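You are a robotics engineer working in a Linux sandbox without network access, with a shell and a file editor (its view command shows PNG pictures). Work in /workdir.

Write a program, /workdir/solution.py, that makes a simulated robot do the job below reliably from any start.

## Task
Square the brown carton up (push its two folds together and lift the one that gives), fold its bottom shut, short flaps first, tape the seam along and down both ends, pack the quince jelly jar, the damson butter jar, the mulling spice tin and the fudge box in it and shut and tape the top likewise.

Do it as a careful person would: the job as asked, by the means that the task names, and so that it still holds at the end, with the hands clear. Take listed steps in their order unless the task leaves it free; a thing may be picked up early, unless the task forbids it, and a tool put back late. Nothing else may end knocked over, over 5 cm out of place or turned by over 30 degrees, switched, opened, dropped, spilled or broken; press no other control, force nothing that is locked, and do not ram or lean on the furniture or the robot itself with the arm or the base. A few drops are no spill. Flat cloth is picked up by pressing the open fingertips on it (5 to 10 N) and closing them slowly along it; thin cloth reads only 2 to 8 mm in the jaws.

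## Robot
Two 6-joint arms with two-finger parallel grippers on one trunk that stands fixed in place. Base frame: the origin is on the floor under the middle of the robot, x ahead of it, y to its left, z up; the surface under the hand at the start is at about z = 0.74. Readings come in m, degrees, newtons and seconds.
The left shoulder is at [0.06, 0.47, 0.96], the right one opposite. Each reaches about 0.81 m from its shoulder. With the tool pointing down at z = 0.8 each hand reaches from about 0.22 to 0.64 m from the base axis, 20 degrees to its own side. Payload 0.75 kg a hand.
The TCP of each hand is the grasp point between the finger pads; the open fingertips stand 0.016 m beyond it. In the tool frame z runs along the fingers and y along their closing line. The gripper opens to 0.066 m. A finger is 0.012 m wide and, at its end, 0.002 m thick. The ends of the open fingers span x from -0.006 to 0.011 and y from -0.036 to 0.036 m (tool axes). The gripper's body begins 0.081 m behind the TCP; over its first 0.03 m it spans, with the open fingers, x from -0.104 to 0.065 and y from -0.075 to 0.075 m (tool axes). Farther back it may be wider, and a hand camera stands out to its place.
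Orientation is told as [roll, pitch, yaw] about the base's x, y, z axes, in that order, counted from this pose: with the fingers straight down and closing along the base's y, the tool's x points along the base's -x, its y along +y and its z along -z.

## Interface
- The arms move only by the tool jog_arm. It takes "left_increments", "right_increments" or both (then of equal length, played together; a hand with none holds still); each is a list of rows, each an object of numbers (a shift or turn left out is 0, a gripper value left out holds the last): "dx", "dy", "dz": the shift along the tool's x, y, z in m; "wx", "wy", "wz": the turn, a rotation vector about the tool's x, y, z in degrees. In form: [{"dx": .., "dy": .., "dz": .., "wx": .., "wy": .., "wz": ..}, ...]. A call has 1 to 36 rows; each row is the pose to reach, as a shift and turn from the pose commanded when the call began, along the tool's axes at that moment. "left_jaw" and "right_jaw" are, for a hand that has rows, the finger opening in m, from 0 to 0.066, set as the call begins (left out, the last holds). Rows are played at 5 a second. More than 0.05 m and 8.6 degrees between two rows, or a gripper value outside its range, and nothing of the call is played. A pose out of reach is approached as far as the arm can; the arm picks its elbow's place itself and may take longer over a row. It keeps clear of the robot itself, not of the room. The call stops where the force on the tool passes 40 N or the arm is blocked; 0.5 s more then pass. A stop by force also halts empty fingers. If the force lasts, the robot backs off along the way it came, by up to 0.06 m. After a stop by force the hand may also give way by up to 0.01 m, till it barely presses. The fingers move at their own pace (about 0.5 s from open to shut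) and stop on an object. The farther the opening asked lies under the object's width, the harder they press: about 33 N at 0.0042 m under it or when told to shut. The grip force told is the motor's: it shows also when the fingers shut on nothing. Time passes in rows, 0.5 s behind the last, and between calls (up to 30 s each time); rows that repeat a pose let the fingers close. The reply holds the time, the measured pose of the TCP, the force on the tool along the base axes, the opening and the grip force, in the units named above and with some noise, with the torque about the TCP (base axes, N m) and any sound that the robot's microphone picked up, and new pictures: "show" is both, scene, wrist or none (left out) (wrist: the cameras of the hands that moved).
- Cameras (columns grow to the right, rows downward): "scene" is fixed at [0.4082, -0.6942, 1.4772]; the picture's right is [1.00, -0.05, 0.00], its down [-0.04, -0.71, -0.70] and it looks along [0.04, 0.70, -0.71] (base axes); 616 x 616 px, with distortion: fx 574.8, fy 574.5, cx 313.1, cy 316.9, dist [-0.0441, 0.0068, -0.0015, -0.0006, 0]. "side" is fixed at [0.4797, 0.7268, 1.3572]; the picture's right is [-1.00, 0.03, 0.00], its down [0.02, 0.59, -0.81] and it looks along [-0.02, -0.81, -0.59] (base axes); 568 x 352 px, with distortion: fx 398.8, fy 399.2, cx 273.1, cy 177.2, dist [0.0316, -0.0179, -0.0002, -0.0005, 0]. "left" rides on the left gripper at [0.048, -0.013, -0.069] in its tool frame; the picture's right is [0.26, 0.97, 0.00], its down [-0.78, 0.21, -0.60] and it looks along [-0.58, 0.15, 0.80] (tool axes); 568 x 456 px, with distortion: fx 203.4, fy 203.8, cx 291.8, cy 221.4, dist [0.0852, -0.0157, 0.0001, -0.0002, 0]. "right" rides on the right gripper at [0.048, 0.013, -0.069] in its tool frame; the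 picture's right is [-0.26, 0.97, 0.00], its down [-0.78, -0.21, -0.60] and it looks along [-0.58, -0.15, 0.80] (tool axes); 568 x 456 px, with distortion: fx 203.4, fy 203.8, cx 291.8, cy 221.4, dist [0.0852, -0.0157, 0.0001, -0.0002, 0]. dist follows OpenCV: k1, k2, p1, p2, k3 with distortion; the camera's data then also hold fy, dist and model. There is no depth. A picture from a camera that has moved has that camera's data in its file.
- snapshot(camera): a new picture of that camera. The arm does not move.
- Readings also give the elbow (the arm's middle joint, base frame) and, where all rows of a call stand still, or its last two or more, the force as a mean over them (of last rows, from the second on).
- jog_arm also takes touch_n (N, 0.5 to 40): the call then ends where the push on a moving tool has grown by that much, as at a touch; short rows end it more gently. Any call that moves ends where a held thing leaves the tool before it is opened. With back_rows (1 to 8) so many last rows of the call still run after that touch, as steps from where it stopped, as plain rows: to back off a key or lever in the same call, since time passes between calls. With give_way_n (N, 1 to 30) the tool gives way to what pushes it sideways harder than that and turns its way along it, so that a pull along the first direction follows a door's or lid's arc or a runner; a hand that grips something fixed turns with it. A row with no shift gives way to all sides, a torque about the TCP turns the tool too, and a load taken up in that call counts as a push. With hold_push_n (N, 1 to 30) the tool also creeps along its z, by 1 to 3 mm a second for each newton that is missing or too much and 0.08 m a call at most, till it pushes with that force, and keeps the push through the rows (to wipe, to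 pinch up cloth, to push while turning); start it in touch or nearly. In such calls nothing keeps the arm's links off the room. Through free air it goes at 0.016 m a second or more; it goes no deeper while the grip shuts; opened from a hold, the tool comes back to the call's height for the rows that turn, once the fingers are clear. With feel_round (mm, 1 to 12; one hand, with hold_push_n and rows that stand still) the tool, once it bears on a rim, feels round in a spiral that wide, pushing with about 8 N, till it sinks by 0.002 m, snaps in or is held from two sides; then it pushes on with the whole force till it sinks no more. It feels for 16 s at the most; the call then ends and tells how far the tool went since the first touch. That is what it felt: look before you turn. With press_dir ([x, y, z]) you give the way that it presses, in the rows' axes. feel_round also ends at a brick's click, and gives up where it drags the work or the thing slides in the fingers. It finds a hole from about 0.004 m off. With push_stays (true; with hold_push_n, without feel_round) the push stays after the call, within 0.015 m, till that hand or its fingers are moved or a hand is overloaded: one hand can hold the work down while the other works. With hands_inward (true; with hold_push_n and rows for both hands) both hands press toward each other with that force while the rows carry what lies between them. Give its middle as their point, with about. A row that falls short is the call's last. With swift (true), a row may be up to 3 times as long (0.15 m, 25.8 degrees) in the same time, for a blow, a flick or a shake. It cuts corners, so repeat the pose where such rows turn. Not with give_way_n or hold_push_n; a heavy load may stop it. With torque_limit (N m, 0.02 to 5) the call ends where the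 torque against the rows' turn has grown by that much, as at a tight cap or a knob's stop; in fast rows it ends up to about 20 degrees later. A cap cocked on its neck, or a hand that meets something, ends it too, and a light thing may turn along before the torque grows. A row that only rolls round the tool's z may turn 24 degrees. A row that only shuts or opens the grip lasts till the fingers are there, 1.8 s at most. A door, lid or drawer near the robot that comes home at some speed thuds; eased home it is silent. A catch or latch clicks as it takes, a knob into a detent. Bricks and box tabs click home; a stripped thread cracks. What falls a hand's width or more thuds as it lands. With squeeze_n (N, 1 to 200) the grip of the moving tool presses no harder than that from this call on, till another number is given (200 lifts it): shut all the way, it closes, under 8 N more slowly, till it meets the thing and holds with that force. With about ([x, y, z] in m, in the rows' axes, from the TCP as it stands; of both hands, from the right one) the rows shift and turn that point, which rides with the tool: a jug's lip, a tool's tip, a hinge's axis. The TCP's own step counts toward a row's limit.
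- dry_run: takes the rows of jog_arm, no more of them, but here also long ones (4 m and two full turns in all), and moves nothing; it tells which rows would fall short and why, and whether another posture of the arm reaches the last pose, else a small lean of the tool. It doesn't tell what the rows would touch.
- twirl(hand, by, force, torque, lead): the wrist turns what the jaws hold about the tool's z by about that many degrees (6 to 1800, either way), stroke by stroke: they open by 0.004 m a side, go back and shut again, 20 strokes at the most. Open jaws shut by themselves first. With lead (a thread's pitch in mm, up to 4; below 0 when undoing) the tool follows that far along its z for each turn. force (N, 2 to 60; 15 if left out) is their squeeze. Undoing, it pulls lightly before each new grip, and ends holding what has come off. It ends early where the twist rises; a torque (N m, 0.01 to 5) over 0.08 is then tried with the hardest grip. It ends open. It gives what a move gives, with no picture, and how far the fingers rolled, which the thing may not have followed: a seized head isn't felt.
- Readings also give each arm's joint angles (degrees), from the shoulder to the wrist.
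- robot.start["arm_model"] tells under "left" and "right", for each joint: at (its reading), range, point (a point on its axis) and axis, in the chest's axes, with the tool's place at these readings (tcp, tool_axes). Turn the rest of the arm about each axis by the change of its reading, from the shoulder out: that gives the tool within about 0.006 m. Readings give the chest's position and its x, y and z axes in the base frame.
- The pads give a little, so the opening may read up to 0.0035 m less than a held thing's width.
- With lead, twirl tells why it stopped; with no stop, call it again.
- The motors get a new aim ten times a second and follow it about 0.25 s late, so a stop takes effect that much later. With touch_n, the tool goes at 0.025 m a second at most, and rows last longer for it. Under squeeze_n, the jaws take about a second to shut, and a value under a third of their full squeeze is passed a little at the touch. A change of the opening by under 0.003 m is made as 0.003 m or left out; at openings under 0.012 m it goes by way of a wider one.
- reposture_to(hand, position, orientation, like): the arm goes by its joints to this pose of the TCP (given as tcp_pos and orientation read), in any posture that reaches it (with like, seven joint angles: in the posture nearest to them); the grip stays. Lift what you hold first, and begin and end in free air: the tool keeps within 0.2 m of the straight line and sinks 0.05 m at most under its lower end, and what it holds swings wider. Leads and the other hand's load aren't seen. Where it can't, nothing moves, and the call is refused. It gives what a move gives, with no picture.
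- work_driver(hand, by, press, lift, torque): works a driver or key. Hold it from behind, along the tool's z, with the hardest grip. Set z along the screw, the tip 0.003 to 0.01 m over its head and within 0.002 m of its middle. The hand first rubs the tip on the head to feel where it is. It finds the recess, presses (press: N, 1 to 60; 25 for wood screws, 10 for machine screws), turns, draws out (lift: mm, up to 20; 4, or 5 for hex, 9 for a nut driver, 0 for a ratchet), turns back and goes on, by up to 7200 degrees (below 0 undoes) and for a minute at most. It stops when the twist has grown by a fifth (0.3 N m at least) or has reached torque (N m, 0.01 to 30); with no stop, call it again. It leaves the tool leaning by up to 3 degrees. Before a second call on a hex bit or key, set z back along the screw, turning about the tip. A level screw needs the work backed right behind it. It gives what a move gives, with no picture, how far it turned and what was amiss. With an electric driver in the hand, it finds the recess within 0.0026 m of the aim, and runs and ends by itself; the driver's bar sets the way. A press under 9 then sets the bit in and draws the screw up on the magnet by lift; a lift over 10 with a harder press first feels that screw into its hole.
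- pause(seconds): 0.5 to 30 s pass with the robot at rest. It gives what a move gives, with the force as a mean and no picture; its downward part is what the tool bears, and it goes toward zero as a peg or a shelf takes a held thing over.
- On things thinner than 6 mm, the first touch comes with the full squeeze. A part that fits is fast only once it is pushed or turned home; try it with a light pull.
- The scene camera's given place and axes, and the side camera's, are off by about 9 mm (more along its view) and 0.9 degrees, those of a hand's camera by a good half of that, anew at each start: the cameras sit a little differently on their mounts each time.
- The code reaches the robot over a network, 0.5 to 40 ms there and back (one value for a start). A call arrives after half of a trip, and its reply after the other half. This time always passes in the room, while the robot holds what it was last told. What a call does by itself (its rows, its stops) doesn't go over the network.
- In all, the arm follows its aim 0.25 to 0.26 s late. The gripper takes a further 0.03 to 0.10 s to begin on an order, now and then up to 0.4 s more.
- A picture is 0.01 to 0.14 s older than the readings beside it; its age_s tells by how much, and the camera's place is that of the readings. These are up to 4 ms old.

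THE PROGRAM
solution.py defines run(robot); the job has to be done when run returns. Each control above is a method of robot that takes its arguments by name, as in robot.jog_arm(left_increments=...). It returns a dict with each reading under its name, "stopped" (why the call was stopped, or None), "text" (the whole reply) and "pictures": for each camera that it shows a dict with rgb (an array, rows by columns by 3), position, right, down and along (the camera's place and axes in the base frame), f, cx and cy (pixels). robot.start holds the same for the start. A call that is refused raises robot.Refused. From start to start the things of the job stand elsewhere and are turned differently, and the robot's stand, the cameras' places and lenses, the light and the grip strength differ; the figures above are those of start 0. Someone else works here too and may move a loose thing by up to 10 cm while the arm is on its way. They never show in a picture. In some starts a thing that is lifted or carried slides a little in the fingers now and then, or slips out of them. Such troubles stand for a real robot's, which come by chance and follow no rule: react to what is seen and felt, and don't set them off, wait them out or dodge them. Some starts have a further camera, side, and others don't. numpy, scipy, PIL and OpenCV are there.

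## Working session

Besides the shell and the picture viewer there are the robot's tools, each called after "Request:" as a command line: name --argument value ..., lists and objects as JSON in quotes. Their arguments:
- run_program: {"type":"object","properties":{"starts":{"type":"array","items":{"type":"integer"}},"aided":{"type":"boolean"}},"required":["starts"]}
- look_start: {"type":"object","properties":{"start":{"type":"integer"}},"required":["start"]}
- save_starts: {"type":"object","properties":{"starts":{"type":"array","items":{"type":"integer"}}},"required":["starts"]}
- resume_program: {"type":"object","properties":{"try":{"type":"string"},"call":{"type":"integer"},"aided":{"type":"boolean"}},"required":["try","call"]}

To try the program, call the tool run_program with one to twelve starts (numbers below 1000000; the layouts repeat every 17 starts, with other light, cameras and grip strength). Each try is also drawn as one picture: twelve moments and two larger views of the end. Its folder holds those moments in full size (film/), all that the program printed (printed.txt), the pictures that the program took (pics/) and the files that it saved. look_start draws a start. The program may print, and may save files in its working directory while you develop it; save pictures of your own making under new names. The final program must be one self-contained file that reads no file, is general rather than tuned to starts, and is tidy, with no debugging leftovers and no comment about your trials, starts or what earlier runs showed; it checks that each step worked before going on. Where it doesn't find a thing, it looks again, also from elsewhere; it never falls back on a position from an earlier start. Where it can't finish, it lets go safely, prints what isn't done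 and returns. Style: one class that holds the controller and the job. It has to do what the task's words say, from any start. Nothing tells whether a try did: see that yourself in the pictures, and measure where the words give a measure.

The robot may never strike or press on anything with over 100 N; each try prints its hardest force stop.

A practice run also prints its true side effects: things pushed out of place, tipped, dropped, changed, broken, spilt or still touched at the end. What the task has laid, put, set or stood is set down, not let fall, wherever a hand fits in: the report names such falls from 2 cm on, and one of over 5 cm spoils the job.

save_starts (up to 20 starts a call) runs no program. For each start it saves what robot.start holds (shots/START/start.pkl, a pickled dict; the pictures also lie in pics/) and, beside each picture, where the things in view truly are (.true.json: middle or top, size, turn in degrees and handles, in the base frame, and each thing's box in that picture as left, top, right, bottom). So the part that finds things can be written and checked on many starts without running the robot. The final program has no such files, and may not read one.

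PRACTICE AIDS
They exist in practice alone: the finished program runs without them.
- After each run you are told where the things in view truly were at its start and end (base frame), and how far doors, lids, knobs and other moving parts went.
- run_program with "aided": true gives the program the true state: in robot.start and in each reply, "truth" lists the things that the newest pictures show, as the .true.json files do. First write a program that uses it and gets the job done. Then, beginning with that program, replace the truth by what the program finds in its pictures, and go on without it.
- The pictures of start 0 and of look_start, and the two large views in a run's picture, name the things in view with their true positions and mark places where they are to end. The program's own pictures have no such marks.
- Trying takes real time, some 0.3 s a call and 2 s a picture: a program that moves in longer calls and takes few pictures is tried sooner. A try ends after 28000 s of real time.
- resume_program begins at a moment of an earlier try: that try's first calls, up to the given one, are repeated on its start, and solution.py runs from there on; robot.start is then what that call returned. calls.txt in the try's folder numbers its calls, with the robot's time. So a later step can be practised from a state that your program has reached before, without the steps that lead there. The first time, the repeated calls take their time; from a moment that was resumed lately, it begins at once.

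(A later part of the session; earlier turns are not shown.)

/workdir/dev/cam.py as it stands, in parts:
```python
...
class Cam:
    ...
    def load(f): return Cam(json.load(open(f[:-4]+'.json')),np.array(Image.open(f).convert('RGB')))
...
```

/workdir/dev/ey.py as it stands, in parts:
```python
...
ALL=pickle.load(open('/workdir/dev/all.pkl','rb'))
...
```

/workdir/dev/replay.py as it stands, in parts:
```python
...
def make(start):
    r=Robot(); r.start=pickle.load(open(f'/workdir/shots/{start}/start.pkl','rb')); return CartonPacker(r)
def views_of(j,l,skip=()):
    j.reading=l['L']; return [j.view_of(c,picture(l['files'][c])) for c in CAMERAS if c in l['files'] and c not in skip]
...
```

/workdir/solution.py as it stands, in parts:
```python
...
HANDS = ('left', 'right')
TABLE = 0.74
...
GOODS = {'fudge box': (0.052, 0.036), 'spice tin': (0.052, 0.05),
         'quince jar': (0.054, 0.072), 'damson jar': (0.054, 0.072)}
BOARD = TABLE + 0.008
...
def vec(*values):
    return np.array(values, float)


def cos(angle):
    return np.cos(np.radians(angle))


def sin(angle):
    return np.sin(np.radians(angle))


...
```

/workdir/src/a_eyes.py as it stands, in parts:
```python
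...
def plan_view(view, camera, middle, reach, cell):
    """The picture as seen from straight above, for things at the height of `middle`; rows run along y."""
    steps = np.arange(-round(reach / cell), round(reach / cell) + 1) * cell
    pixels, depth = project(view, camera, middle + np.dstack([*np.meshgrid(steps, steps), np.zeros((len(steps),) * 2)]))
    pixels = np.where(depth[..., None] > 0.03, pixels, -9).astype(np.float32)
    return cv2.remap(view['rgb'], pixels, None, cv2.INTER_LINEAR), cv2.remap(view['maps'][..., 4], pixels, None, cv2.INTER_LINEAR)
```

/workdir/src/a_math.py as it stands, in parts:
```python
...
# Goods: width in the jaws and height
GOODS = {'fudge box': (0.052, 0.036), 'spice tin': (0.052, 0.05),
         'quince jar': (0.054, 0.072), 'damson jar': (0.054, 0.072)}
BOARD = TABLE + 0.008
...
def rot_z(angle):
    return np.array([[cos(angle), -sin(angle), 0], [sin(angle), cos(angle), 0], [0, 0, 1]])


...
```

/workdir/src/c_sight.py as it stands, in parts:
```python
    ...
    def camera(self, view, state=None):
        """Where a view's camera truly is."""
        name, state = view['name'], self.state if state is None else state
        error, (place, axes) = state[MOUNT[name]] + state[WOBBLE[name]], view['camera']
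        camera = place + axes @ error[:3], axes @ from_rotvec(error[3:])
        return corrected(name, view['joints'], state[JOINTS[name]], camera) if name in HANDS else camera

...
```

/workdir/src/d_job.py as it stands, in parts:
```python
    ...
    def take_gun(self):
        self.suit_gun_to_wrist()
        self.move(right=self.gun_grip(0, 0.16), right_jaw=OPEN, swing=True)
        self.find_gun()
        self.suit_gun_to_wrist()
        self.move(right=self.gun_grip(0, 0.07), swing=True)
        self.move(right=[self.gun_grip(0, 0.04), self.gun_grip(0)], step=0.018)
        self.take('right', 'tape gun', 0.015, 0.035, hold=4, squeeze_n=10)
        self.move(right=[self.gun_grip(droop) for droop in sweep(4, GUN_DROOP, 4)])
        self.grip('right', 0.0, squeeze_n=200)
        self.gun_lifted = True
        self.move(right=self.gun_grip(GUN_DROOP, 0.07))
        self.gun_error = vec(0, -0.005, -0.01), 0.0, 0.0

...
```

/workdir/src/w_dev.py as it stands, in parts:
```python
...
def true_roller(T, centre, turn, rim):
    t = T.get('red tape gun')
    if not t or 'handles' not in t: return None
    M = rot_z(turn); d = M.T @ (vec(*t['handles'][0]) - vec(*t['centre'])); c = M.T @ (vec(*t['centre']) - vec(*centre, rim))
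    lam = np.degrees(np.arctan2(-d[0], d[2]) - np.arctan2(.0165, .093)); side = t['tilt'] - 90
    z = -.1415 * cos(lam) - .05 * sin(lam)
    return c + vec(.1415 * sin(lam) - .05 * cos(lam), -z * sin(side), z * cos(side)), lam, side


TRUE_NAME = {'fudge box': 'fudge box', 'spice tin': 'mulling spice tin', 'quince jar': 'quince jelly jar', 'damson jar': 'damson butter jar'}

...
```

View /tmp/m.png

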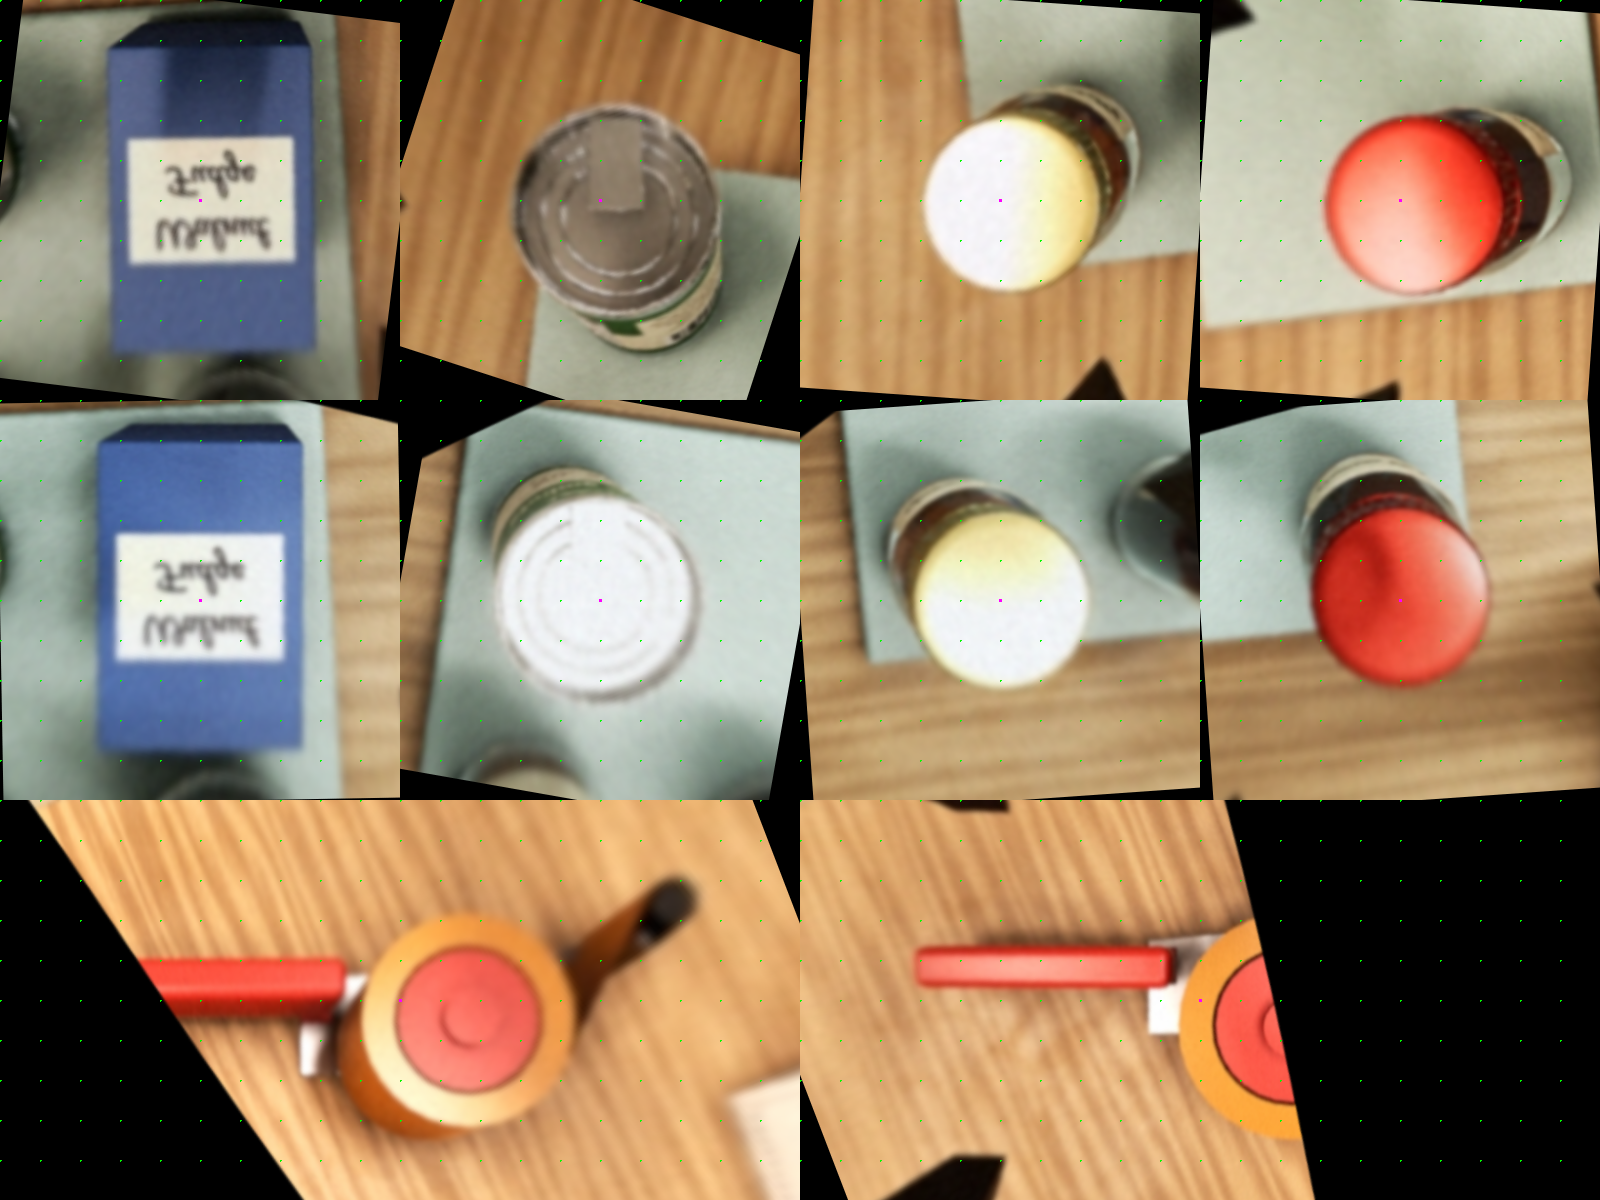

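```bash
cd /workdir/src; cat >> a_eyes.py <<'E'


def tints(rgb):
    """How much each pixel is of each of the things' colours, from 0 to 1."""
    red, green, blue = np.moveaxis(rgb, -1, 0)
    hue, saturation = (green - blue + 2) / np.maximum(red - blue + 4, 1), (red - blue) / (red + 8)

    def above(value, least, span):
        return np.clip((value - least) / span, 0, 1)

    white = above(rgb.min(axis=-1), 205, 25)
    return {'red': above(0.4, hue, 0.12) * above(saturation, 0.15, 0.15) * above(red, 50, 30),
            'gold': np.maximum(above(hue, 0.64, 0.08) * above(1.25, hue, 0.2) * above(saturation, 0.15, 0.12), 0.7 * white),
            'steel': np.maximum(above(0.38, saturation, 0.1) * above(red - green, -6, 10) * above(red, 50, 30), white),
            'blue': above(blue - red, 15, 25) * above(blue - green, 5, 20), None: 0 * red}


def edge_field(image, floor):
    """The edges' directions as doubled angles, of length 1 where they are much stronger than the floor."""
    down, right = (np.atleast_3d(slope) for slope in np.gradient(image, axis=(0, 1)))
    power = np.sum(right ** 2 + down ** 2, axis=2, keepdims=True) + floor ** 2
    return np.dstack([np.sum(right ** 2 - down ** 2, axis=2), np.sum(2 * right * down, axis=2)]) / power


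def disc(radius, u=0.0, v=0.0):
    return np.array([(u + radius * cos(angle), v + radius * sin(angle)) for angle in range(0, 360, 10)])


def oblong(first, last, half_width, v=0.0):
    return np.array([(first, v - half_width), (last, v - half_width), (last, v + half_width), (first, v + half_width)])


def template(outline, size, cell):
    """Weights for the colour inside an outline against that round it, and for edges along it."""
    mask = cv2.fillPoly(np.zeros((2 * size + 1,) * 2, np.uint8), [np.int32(16 * (outline / cell + size))], 255, cv2.LINE_AA, 4) / 255
    rim = cv2.dilate(mask, np.ones((2 * round(0.006 / cell) + 1,) * 2)) - mask
    edges = edge_field(cv2.GaussianBlur(mask, (0, 0), 0.8), 0.3)
    return np.dstack([mask / mask.sum() - 0.7 * rim / rim.sum(), 1.5 * edges / np.linalg.norm(edges, axis=2).sum()]).astype(np.float32)


# The things from above: height, outline and colour of their tops
SHAPES = {'fudge box': [(BOARD + 0.036, oblong(-0.0255, 0.0255, 0.0385), 'blue')],
          'spice tin': [(BOARD + 0.05, disc(0.0255), 'steel')],
          'quince jar': [(BOARD + 0.072, disc(0.0222), 'gold')],
          'damson jar': [(BOARD + 0.072, disc(0.0222), 'red')],
          'tape gun': [(TABLE + 0.056, disc(0.036, 0.0345, 0.009), 'red'), (TABLE + 0.054, disc(0.053, 0.0345, 0.009), None),
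                       (TABLE + 0.043, oblong(-0.142, -0.018, 0.011, -0.0165), 'red')]}
E
cat >> c_sight.py <<'E'

    def locate(self, views, name, near, reach, yaws, cell, avoid=()):
        """The place and yaw within reach of `near` at which a thing's top fits the views best, and its score."""
        size = int(max(np.linalg.norm(outline, axis=1).max() for _, outline, _ in SHAPES[name]) / cell + 0.008 / cell)
        half, fields = round(reach / cell), []
        for height, _, colour in SHAPES[name]:
            total, weight = 0, 0.05
            for view in views:
                rgb, known = plan_view(view, self.camera(view), vec(*near, height), (half + size) * cell, cell)
                edges = edge_field(np.log(cv2.GaussianBlur(rgb, (0, 0), 0.8) + 14), 0.04 * cell / 0.001)
                total, weight = total + np.dstack([tints(rgb)[colour], edges]) * known[..., None], weight + known[..., None]
            fields.append(np.float32(total / weight))
        scores = np.array([np.mean([cv2.matchTemplate(field, template(outline @ rot_z(yaw)[:2, :2].T, size, cell), cv2.TM_CCORR)
                                    for field, (_, outline, _) in zip(fields, SHAPES[name])], axis=0) for yaw in yaws])
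        places = near + cell * np.mgrid[-half:half + 1, -half:half + 1].T
        for other in avoid:
            scores[:, np.linalg.norm(places - other, axis=2) < 0.04] = 0
        best = np.unravel_index(np.argmax(scores), scores.shape)
        return places[best[1:]], yaws[best[0]], scores[best]
E
cd ../dev; cat > things.py <<'E'
from replay import *
ST=pickle.load(open('/workdir/dev/states.pkl','rb'))
TN={'fudge box': 'fudge box', 'spice tin': 'mulling spice tin', 'quince jar': 'quince jelly jar', 'damson jar': 'damson butter jar'}
seen=set(); E={}
for l in ALL:
    if l['tag'] not in('goods','gun') or (l['run'],l['i']) not in ST: continue
    key=(l['start'],l['at'],l['step'],l['tag'])
    if key in seen: continue
    seen.add(key); j=make(l['start']); j.state=ST[l['run'],l['i']]; V=views_of(j,l); H=[v for v in V if v['name'] in HANDS]; t=time.time(); o=''; bad=False
    if l['tag']=='gun':
        T=l['T'].get('red tape gun')
        if not T: continue
        p,y,s=j.locate(V,'tape gun',vec(.45,-.56),.2,np.arange(-60,61,6.),.003); p2,y2,s2=j.locate(H,'tape gun',p,.012,y+np.arange(-6,6.1,1.5),.001)
        e=rot_z(-T['yaw'])[:2,:2]@(p2-T['centre'][:2])*1000; o=f"{(p-T['centre'][:2])*1000} {y-T['yaw']} {s:.2f} | {e} {y2-T['yaw']} {s2:.2f}"; bad=np.abs(e).max()>6 or abs(y2-T['yaw'])>3; E.setdefault(('gun',l['at'][0]),[]).append([*e,y2-T['yaw'],s,s2])
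    else:
        found=[]
        for n in ('fudge box','damson jar','quince jar','spice tin'):
            T=l['T'].get(TN[n])
            if not T or (l['step'] and list(GOODS).index(n)<l['step']-9): continue
            f=n[0]=='f'; p,y,s=j.locate(V,n,vec(.45,.25) if l['step']==0 else np.array(T['centre'][:2])+.02,.26 if l['step']==0 else .12,np.arange(0,180,10.) if f else [0],.002,found); found.append(p)
            p2,y2,s2=j.locate(H,n,p,.01,y+np.arange(-9,9.1,1.5) if f else [0],.0008); e=(p2-T['centre'][:2])*1000; dy=f*((y2-T['yaw']+90)%180-90)
            if l['step']==0 or list(GOODS).index(n)==l['step']-9:
                E.setdefault((n,l['at'][0]),[]).append([*e,dy,s,s2])
                if np.abs(e).max()>7 or abs(dy)>4 or np.abs(p-T['centre'][:2]).max()>.01: bad=True; o+=f" {n[:3]} {(p-T['centre'][:2])*1000} {s:.2f} {e} {dy:.0f} {s2:.2f} |"
    if bad: print(l['run'],l['i'],l['at'][0],o,round(time.time()-t,1))
np.set_printoptions(precision=2)
for k,v in E.items(): v=np.array(v); print(k,len(v),'med',np.median(v,0),'sd',v.std(0)[:3],'min score',v.min(0)[3:])
E
time python3 things.py | sed -E 's/  +/ /g'
```

```text
057_start0 1 survey fud [-8. -2.] 0.55 [-11.2 -3.6] 8 0.43 | qui [-2. -1.] 1.00 [-8.4 -0.2] 0 1.18 | 1.0
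057_start0 26 pick fud [-8. 0.] 0.61 [-9.6 -0.8] 0 0.69 | 0.6
057_start1 1 survey fud [ 73. 138.] 0.67 [ 72.2 137.2] -4 0.78 | qui [-106. -29.] 0.63 [-106.8 -28.2] 0 0.75 | spi [ 80. -14.] 0.87 [ 76.8 -15.6] -0 0.93 | 1.2
057_start1 14 take_gun [2. 3.] 3.0 0.85 | [ 8.5 -0.1] 0.0 1.02 2.7
057_start1 19 put_gun_back [ 1. -0.] 2.0 0.88 | [ 8.2 -1.1] 0.5 0.97 2.5
057_start1 26 pick fud [-12. 2.] 0.81 [-12.8 1.2] 2 0.97 | 0.6
057_start1 27 pick fud [-14. 2.] 0.74 [-14.8 0.4] 0 0.83 | 0.6
057_start1 36 pick qui [-92. -44.] 0.72 [-89.6 -44.8] 0 0.71 | 0.1
057_start10 1 survey fud [-75. 125.] 0.58 [-80.6 117.8] -71 0.00 | 1.1
057_start12 2 survey [ 4. -3.] -3.0 1.08 | [ 6.7 -4. ] 1.5 1.32 2.1
057_start14 1 survey fud [-94. 7.] 0.57 [-92.4 9.4] 58 0.63 | dam [ 6. -87.] 0.79 [ 4.4 -87. ] 0 1.05 | qui [95. -3.] 1.02 [95. -4.6] 0 1.23 | spi [ 191. -129.] 1.29 [ 189.4 -129. ] -0 1.37 | 0.8
057_start15 1 survey fud [ 90. -315.] 0.73 [ 84.4 -324.6] 88 0.18 | 1.2
057_start2 1 survey fud [5. 4.] 0.86 [4.2 8. ] -4 0.39 | 1.3
057_start4 2 survey [-7. -5.] 1.0 1.17 | [-6.2 -3.3] 1.0 1.42 2.7
057_start5 2 survey [ 8. -3.] 3.0 0.96 | [ 6.8 -4.4] 1.5 1.26 2.8
057_start6 1 survey dam [-2. -7.] 1.68 [-9.2 1. ] -0 0.00 | 1.2
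057_start7 1 survey fud [-244. -78.] 0.48 [-253.6 -87.6] -85 0.00 | 1.2
057_start7 25 pick fud [-6. 2.] 0.59 [-14. -5.2] -2 0.64 | 0.6
057_start7 26 pick fud [132. 94.] 0.52 [140.8 86. ] -87 0.16 | 0.6
058_start10 1 survey fud [-75. 125.] 0.58 [-70.2 125. ] -68 0.00 | 1.3
058_start12 2 survey [ 7. -3.] -3.0 1.08 | [ 6.7 -4. ] 1.5 1.31 2.5
058_start13 1 survey spi [-179. 84.] 1.06 [-176.6 76. ] -0 0.07 | 1.0
058_start14 1 survey fud [-94. 9.] 0.58 [-93.2 9.8] 58 0.62 | dam [ 6. -87.] 0.85 [ 4.4 -86.2] 0 1.13 | qui [95. -3.] 1.05 [94.2 -3. ] 0 1.18 | spi [ 191. -125.] 1.19 [ 190.2 -125. ] -0 1.25 | 0.7
058_start14 2 survey [ 6. -0.] -2.0 1.07 | [ 8.1 -0.1] 1.0 1.37 2.7
058_start15 1 survey fud [ 90. -315.] 0.73 [ 83.6 -324.6] 90 0.19 | 1.2
058_start3 1 survey fud [4. 0.] 0.69 [10.4 -3.2] 6 0.59 | 0.6
058_start3 2 survey [-1. -4.] 1.0 1.19 | [ 0.1 -9.1] -0.5 1.40 1.3
058_start5 2 survey [ 8. -3.] 3.0 0.98 | [ 6.8 -4.4] 1.5 1.25 2.7
058_start8 1 survey fud [120. -4.] 0.61 [117.6 -4. ] 2 0.72 | dam [-20. -2.] 0.83 [-14.4 -2.8] 0 1.21 | qui [ 0. -6.] 0.89 [ 8. -2.] 0 1.47 | 1.3
058_start9 1 survey fud [ -94. -120.] 0.53 [ -93.2 -110.4] 65 0.11 | qui [87. 2.] 0.72 [83.8 2.8] 0 0.86 | spi [-223. 150.] 0.72 [-232.6 140.4] -0 0.00 | 1.3
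059_start0 1 survey fud [-8. -2.] 0.55 [ 0. -3.6] 5 0.42 | qui [-2. -1.] 0.99 [-8.4 -0.2] 0 1.14 | 1.3
059_start0 26 pick fud [-4. 0.] 0.68 [-8.8 0. ] 0 0.81 | 0.6
059_start0 27 pick fud [114. 110.] 0.58 [108.4 110.8] 60 0.22 | 0.6
059_start1 1 survey fud [ 71. 138.] 0.65 [ 71.8 137.2] -4 0.78 | qui [-102. -99.] 0.62 [-104.4 -99.8] 0 0.65 | 1.2
059_start1 13 take_gun [-1. 3.] 3.0 0.85 | [7.6 0.3] 0.0 1.01 2.7
059_start1 18 put_gun_back [0. 3.] 2.0 0.86 | [ 8.5 -0.2] 0.5 0.99 2.6
059_start1 26 pick fud [-12. 2.] 0.72 [-14.4 0.4] 0 0.81 | 0.6
059_start1 34 pick qui [ 0. -86.] 0.49 [ -1.6 -86.8] 0 0.73 | 0.1
059_start1 35 pick qui [-90. -44.] 0.50 [-89.2 -44.8] 0 0.49 | 0.1
059_start11 27 pick fud [16. 2.] 0.74 [18.4 10. ] -90 0.21 | 0.6
('fudge box', 'survey') 26 med [ 0.9 -0.9 0.5 0.68 0.54] sd [ 72.9 106.41 40.66] min score [0.48 0. ]
('damson jar', 'survey') 26 med [-0.1 0.3 0. 1.66 1.9 ] sd [ 4.72 23.31 0. ] min score [0.79 0. ]
('quince jar', 'survey') 26 med [-1.6 -0.5 0. 1.02 1.2 ] sd [42.78 19.95 0. ] min score [0.49 0.65]
('spice tin', 'survey') 26 med [0.1 1.2 0. 1.21 1.4 ] sd [79.3 47.32 0. ] min score [0.72 0. ]
('gun', 'survey') 26 med [ 0.94 -3.21 1. 1.13 1.42] sd [3.94 2.42 0.88] min score [0.96 1.24]
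('gun', 'take_gun') 7 med [ 0.64 -0.07 0.5 0.85 1.03] sd [3.89 1.66 0.42] min score [0.79 1.01]
('gun', 'put_gun_back') 7 med [-0.23 -1.14 0. 0.86 1.01] sd [4.57 1.4 0.35] min score [0.76 0.96]
('fudge box', 'pick') 14 med [-4. 0.4 0. 0.74 0.68] sd [46.66 34.59 36.12] min score [0.52 0.16]
('spice tin', 'pick') 14 med [-1.2 1. 0. 1.21 1.78] sd [1.46 1.71 0. ] min score [1.15 1.56]
('quince jar', 'pick') 14 med [-2. -0.2 0. 1.24 1.71] sd [30.74 26.13 0. ] min score [0.49 0.49]
('damson jar', 'pick') 14 med [-1.8 0.6 0. 1.59 2.01] sd [0.88 1.64 0. ] min score [1.45 1.79]
real	2m37.991s
user	1m33.207s
sys	0m0.830s
```

```bash
cd /workdir/src; wc -l *.py; cat a_math.py; cat build.sh
```

```text
  221 a_eyes.py
  148 a_math.py
  173 b_motion.py
  205 c_sight.py
  568 d_job.py
  120 fake2.py
   14 t1.py
   11 t2.py
  199 w_dev.py
   26 x_flip.py
   36 x_pop.py
   19 x_sh.py
 1740 total
"""Erects a flat carton, tapes its bottom, packs four goods in it and tapes its top.

A pose is a pair (point between the fingertips, tool axes). The standing carton's own
coordinates are a along the seam, b to the left of it and h up from the rim.
"""
import cv2
import numpy as np
from scipy.ndimage import gaussian_filter1d, maximum_filter1d
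from scipy.spatial.transform import Rotation

HANDS = ('left', 'right')
TABLE = 0.74

# Arms
SHOULDER = {'left': np.array([0.06, 0.47, 0.96]), 'right': np.array([0.06, -0.47, 0.96])}
JOINT_SIGN = {'left': np.array([-1, 1, 1, -1, 1, -1]), 'right': np.ones(6)}
JOINT_RANGE = np.array([[-175, 175], [-104, 70], [2, 178], [-175, 175], [-105, 126], [-175, 175]])
UPPER_ARM, ELBOW_OFFSET, FOREARM, WRIST_TO_TIP, TCP_TO_TIP = 0.3, 0.05955, 0.3, 0.2157, 0.016
TOOL_DOWN = np.diag([-1.0, 1.0, -1.0])
OPEN = 0.066

# Carton, between the middles of its walls
HALF_LONG, HALF_WIDE, WALL, FLAP = 0.1118, 0.0767, 0.101, 0.076
RIM_UPSIDE_DOWN, RIM_UPRIGHT, FLOOR = TABLE + 0.176, TABLE + 0.105, TABLE + 0.008
FAR, LEFT, NEAR, RIGHT = range(4)

# Goods: width in the jaws and height
GOODS = {'fudge box': (0.052, 0.036), 'spice tin': (0.052, 0.05),
         'quince jar': (0.054, 0.072), 'damson jar': (0.054, 0.072)}
BOARD = TABLE + 0.008

# Tape gun: u runs from the handle to the head, v across it, w up as it lies
GUN_MIDDLE_HEIGHT = TABLE + 0.029
GUN_GRIP = np.array([-0.05, -0.0165, -0.006])
GUN_ROLLER = np.array([0.1415, -0.05, 0.0])
GUN_DROOP = 48
GUN_WEIGHT_CENTRE = np.array([0.06, -0.02, 0.04])

# What the eyes estimate: the carton, and for each camera its mount's error, its wobble and its arm's joint errors
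CAMERAS = ('scene', 'side', 'left', 'right')
X, Y, TURN, SHEAR, LIFT, TIP_A, TIP_B, FLAPS = *range(7), slice(7, 11)
MOUNT, WOBBLE, JOINTS = ({name: slice(first + 18 * k, first + 18 * k + 6) for k, name in enumerate(CAMERAS)} for first in (11, 17, 23))
STATE_SIZE = 11 + 18 * len(CAMERAS)


def vec(*values):
    return np.array(values, float)


def cos(angle):
    return np.cos(np.radians(angle))


def sin(angle):
    return np.sin(np.radians(angle))


def rot_x(angle):
    return np.array([[1, 0, 0], [0, cos(angle), -sin(angle)], [0, sin(angle), cos(angle)]])


def rot_y(angle):
    return np.array([[cos(angle), 0, sin(angle)], [0, 1, 0], [-sin(angle), 0, cos(angle)]])


def rot_z(angle):
    return np.array([[cos(angle), -sin(angle), 0], [sin(angle), cos(angle), 0], [0, 0, 1]])


def from_rotvec(turn):
    return Rotation.from_rotvec(turn, degrees=True).as_matrix()


def to_rotvec(axes):
    return Rotation.from_matrix(axes).as_rotvec(degrees=True)


def aim(azimuth, tilt, spin=0):
    """Tool axes with the fingers tilted from straight down toward an azimuth, spun about themselves."""
    return rot_z(azimuth) @ rot_y(180 - tilt) @ rot_z(spin)


def lean(azimuth, tilt, axes):
    """The tool axes with the fingertips swung toward an azimuth."""
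    return rot_z(azimuth) @ rot_y(-tilt) @ rot_z(-azimuth) @ axes


def raised(pose, height):
    return pose[0] + vec(0, 0, height), pose[1]


def sweep(first, last, step=10):
    return np.linspace(first, last, int(np.ceil(abs(last - first) / step)) + 1)


def arm_chain(hand, joints):
    """The elbow, the wrist, the fingertip pose and the six joint axes."""
    q = joints * JOINT_SIGN[hand]
    waist = rot_z(q[0])
    elbow = SHOULDER[hand] + waist @ rot_y(q[1]) @ vec(ELBOW_OFFSET, 0, UPPER_ARM)
    forearm = waist @ rot_y(q[1] + q[2])
    wrist = elbow + FOREARM * forearm[:, 2]
    rolled = forearm @ rot_z(q[3])
    tool = rolled @ rot_y(q[4]) @ rot_z(q[5])
    axes = np.array([vec(0, 0, 1), waist[:, 1], waist[:, 1], forearm[:, 2], rolled[:, 1], tool[:, 2]])
    return elbow, wrist, (wrist + WRIST_TO_TIP * tool[:, 2], tool), axes * JOINT_SIGN[hand][:, None]


def forward(hand, joints):
    return arm_chain(hand, joints)[2]


def corrected(hand, joints, errors, pose):
    """A pose that rides with the tool, after the joints have turned on by the errors."""
    before, after = forward(hand, joints), forward(hand, joints + errors)
    turn = after[1] @ before[1].T
    return after[0] + turn @ (pose[0] - before[0]), turn @ pose[1]


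def inverse(hand, pose, near=None):
    """Joint angles for a pose, nearest to `near` or else with the wrist bent down; None out of reach."""
    wrist = pose[0] - WRIST_TO_TIP * pose[1][:, 2] - SHOULDER[hand]
    out, reach = np.hypot(wrist[0], wrist[1]), np.linalg.norm(wrist)
    upper, offset = np.hypot(ELBOW_OFFSET, UPPER_ARM), np.arctan2(ELBOW_OFFSET, UPPER_ARM)
    if not 0.05 < reach < upper + FOREARM:
        return None
    lift = np.arccos((upper ** 2 + reach ** 2 - FOREARM ** 2) / (2 * upper * reach))
    bend = np.arccos((upper ** 2 + FOREARM ** 2 - reach ** 2) / (2 * upper * FOREARM))
    arm = np.degrees([np.arctan2(wrist[1], wrist[0]), np.arctan2(out, wrist[2]) - lift - offset,
                      np.pi - bend + offset])
    m = (rot_z(arm[0]) @ rot_y(arm[1] + arm[2])).T @ pose[1]
    options = [np.r_[arm, np.degrees([np.arctan2(s * m[1, 2], s * m[0, 2]), s * np.arccos(np.clip(m[2, 2], -1, 1)),
                                      np.arctan2(s * m[2, 1], -s * m[2, 0])])] * JOINT_SIGN[hand] for s in (1, -1)]
    joints = options[0] if near is None else min(options, key=lambda q: np.abs(q - near).sum())
    return joints if np.all((joints > JOINT_RANGE[:, 0]) & (joints < JOINT_RANGE[:, 1])) else None


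def friction_lag(hand, joints, sense, with_gun):
    """How far each joint trails its command after turning in the given sense (-1 to 1)."""
    elbow, wrist, (point, tool), axes = arm_chain(hand, joints)
    levers = point + tool @ GUN_WEIGHT_CENTRE - np.array([SHOULDER[hand], SHOULDER[hand], elbow, wrist, wrist, wrist])
    sag = np.sum(axes * np.cross(levers, vec(0, 0, -9.81)), axis=1) * vec(0, 0.15 - 0.1 * sense[1], 0.04, 0.65, 0.35, 1.0)
    elbow, wrist = elbow - SHOULDER[hand], wrist - SHOULDER[hand]
    outward = vec(wrist[0], wrist[1], 0) / np.hypot(wrist[0], wrist[1])
    load = 9.81 * (0.775 * elbow + 1.275 * wrist + 0.063 * tool[:, 2]) @ outward
    rising = vec(-0.12, -0.55 + 0.12 * load, 0, -0.2, -0.22, -0.2)
    falling = vec(0.12, 0.4 + 0.25 * load, 0.8, 0.2, 0.22, 0.2)
    return (rising + falling) / 2 + (rising - falling) / 2 * sense + with_gun * sag
#!/bin/bash
cd /workdir/src; cat a_math.py b_motion.py c_sight.py d_job.py ${W:-w_dev.py} > /workdir/solution.py
[ -n "$LAST" ] && sed -i "s/^LAST = .*/LAST = $LAST/" /workdir/solution.py
python3 -m py_compile /workdir/solution.py
```

```bash
cd /workdir/src; cat b_motion.py
```

```text
class CartonPacker:
    """The controller of both arms, the eyes and the job."""

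    def __init__(self, robot):
        self.robot = robot
        self.reading = robot.start
        self.joints = {hand: self.read_joints(hand) for hand in HANDS}
        self.goal = {hand: self.pose(hand) for hand in HANDS}
        self.sent = dict(self.goal)
        self.sense = {hand: np.zeros(6) for hand in HANDS}
        self.held = {hand: None for hand in HANDS}
        self.gun_lifted = False
        self.sounds = []
        self.init_sight()

    # ---------------------------------------------------------------- moving

    def call(self, control, **arguments):
        reply = getattr(self.robot, control)(**arguments)
        self.reading = {**self.reading, 'stopped': None, **reply}
        for line in reply.get('text', '').splitlines():
            if line.startswith('heard:'):
                self.sounds += [sound.strip() for sound in line[6:].split(',')]
        return reply

    def read_pose(self, hand):
        axes = Rotation.from_euler('xyz', self.reading[hand + '_orientation'], degrees=True).as_matrix() @ TOOL_DOWN
        return np.array(self.reading[hand + '_tcp_pos']) + TCP_TO_TIP * axes[:, 2], axes

    def read_joints(self, hand):
        return np.delete(np.array(self.reading[hand + '_joint angles'], float), 2)

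    def pose(self, hand):
        return self.read_pose(hand)

    def lag(self, hand):
        """How far the fingertips are held off their goal."""
        return self.pose(hand)[0] - self.goal[hand][0]

    def width(self, hand):
        return self.reading[hand + '_grip_width']

    def reach(self, hand, pose, near):
        joints = inverse(hand, pose, near)
        if joints is None:
            raise RuntimeError(f'a place is out of the {hand} arm\'s reach')
        return joints

    def straight_path(self, hand, poses, step):
        path, (point, axes) = [], self.goal[hand]
        for end_point, end_axes in poses:
            turn = to_rotvec(axes.T @ end_axes)
            count = max(1, int(np.ceil(max(np.linalg.norm(end_point - point) / step, np.linalg.norm(turn) / 6.2))))
            path += [(point + (end_point - point) * part, axes @ from_rotvec(turn * part))
                     for part in np.arange(1, count + 1) / count]
            point, axes = end_point, end_axes
        return path

    def swinging_path(self, hand, poses, step):
        """Straight lines for the fingertips on which the tool turns evenly by the joints, for long ways."""
        path, point, joints, parts = [], self.goal[hand][0], self.joints[hand], np.linspace(0, 1, 31)
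        for pose in poses:
            change, shift = self.reach(hand, pose, None) - joints, pose[0] - point
            samples = [forward(hand, joints + change * part)[1] for part in parts]
            rows = np.cumsum([0] + [max(np.linalg.norm(shift) / 30 / step, np.abs(change).max() / 30 / 12,
                                        np.linalg.norm(to_rotvec(a.T @ b)) / 6.5) for a, b in zip(samples, samples[1:])])
            count = max(1, int(np.ceil(rows[-1])))
            path += [(point + shift * part, forward(hand, joints + change * part)[1])
                     for part in np.interp(np.arange(1, count + 1) / count * rows[-1], rows, parts)]
            point, joints = pose[0], joints + change
        return path

    def commands(self, hand, path):
        """For each pose of a path: the pose to send, the joint angles and their sense of turning."""
        joints, sense, result = self.joints[hand], self.sense[hand], []
        for pose in path:
            following = self.reach(hand, pose, joints)
            sense = np.clip(sense + (following - joints) / 0.25, -1, 1)
            joints = following
            result.append((forward(hand, joints - friction_lag(hand, joints, sense, self.gun_lifted and hand == 'right')), joints, sense))
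        return result

    def row(self, hand, pose):
        point, axes = self.sent[hand]
        shift = axes.T @ (pose[0] - point - TCP_TO_TIP * (pose[1][:, 2] - axes[:, 2]))
        return dict(zip(('dx', 'dy', 'dz', 'wx', 'wy', 'wz'), map(float, [*shift, *to_rotvec(axes.T @ pose[1])])))

    def plan(self, targets, step, hold, swing):
        """Paths of equal length for the hands and their commands, in rows that are short enough."""
        draw = self.swinging_path if swing else self.straight_path
        paths = {hand: draw(hand, poses if isinstance(poses, list) else [poses], step) for hand, poses in targets.items()}
        count = max(map(len, paths.values())) + hold
        paths = {hand: path + path[-1:] * (count - len(path)) for hand, path in paths.items()}
        planned = {hand: self.commands(hand, path) for hand, path in paths.items()}
        longest = max(np.linalg.norm(np.diff([self.sent[hand][0]] + [command[0][0] for command in commands], axis=0), axis=1).max()
                      for hand, commands in planned.items())
        return self.plan(targets, 0.75 * step, hold, swing) if longest > 0.046 and step > 0.008 else (paths, planned, count)

    def move(self, step=0.028, hold=0, swing=False, left=None, right=None, **orders):
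        """Takes the hands through a pose or a list of poses."""
        targets = {hand: poses for hand, poses in zip(HANDS, (left, right)) if poses is not None}
        paths, planned, count = self.plan(targets, step, hold, swing)
        done = 0
        while done < count:
            rows = {hand + '_increments': [self.row(hand, command[0]) for command in commands[done:done + 36]]
                    for hand, commands in planned.items()}
            stop = self.call('jog_arm', **rows, **orders).get('stopped')
            if stop:
                self.after_stop(stop, [hand for hand in HANDS if hand not in paths])
                done = min(done + int(stop.split('row ')[1].split()[0]), count - 1)
                return self.move(step, **{hand: path[done:] for hand, path in paths.items()})
            done = min(done + 36, count)
            for hand, path in paths.items():
                self.sent[hand], self.joints[hand], self.sense[hand] = planned[hand][done - 1]
                self.goal[hand] = path[done - 1]
                if np.abs(self.read_joints(hand) - self.joints[hand]).max() > 45:
                    self.joints[hand] = self.read_joints(hand)

    def after_stop(self, stop, idle):
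        """A stop slackens both arms: an idle one presses again. Only letting go of a flap is no trouble."""
        goals = dict(self.goal)
        for hand in HANDS:
            self.sent[hand], self.goal[hand] = self.read_pose(hand), self.pose(hand)
            self.joints[hand] = self.read_joints(hand)
        culprit = 'left' if 'left hand' in stop else 'right'
        for hand in idle:
            if hand != culprit:
                self.move(**{hand: goals[hand]})
        if 'held thing left' not in stop:
            raise RuntimeError(f'the {culprit} arm was blocked')
        if self.held[culprit]:
            name, self.held[culprit], self.gun_lifted = self.held[culprit], None, False
            raise RuntimeError(f'the {name} slipped out of the fingers')

    def repose(self, hand, pose):
        """Goes to a pose from any posture, which also tells exactly what the arm is commanded."""
        self.joints[hand] = self.reach(hand, pose, None)
        point, axes = self.sent[hand] = self.commands(hand, [pose])[0][0]
        self.goal[hand] = pose
        self.call('reposture_to', hand=hand, position=(point - TCP_TO_TIP * axes[:, 2]).tolist(),
                  orientation=Rotation.from_matrix(axes @ TOOL_DOWN).as_euler('xyz', degrees=True).tolist(),
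                  like=np.insert(self.joints[hand], 2, 0).tolist())

    def grip(self, hand, opening, hold=2, **options):
        self.move(hold=hold, **{hand: self.goal[hand], hand + '_jaw': opening}, **options)

    def take(self, hand, name, least, most, **options):
        """Shuts the jaws and checks that something of the right width is in them."""
        self.grip(hand, 0.0, **options)
        if not least < self.width(hand) < most:
            raise RuntimeError(f'the {name} is not in the jaws')
        self.held[hand] = name

    def release(self, hand, opening, **options):
        self.held[hand] = None
        self.grip(hand, opening, **options)

    def feel(self, steps, tries):
        """Steps each hand by its given shift until it no longer follows."""
        ways = {hand: shift / np.linalg.norm(shift) for hand, shift in steps.items()}
        history = {hand: [] for hand in steps}
        for _ in range(tries):
            for hand, way in list(ways.items()):
                history[hand].append((-self.lag(hand) @ way, -way @ self.reading[hand + '_wrist_force']))
                lag, force = history[hand][-1] - np.min(history[hand][-4:], axis=0)
                if lag > 0.006 or (lag > 0.0025 and force > 9 and history[hand][-1][1] > 14):
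                    del ways[hand]
            if not ways:
                return True
            self.move(**{hand: (self.goal[hand][0] + steps[hand], self.goal[hand][1]) for hand in ways})
        return False
```

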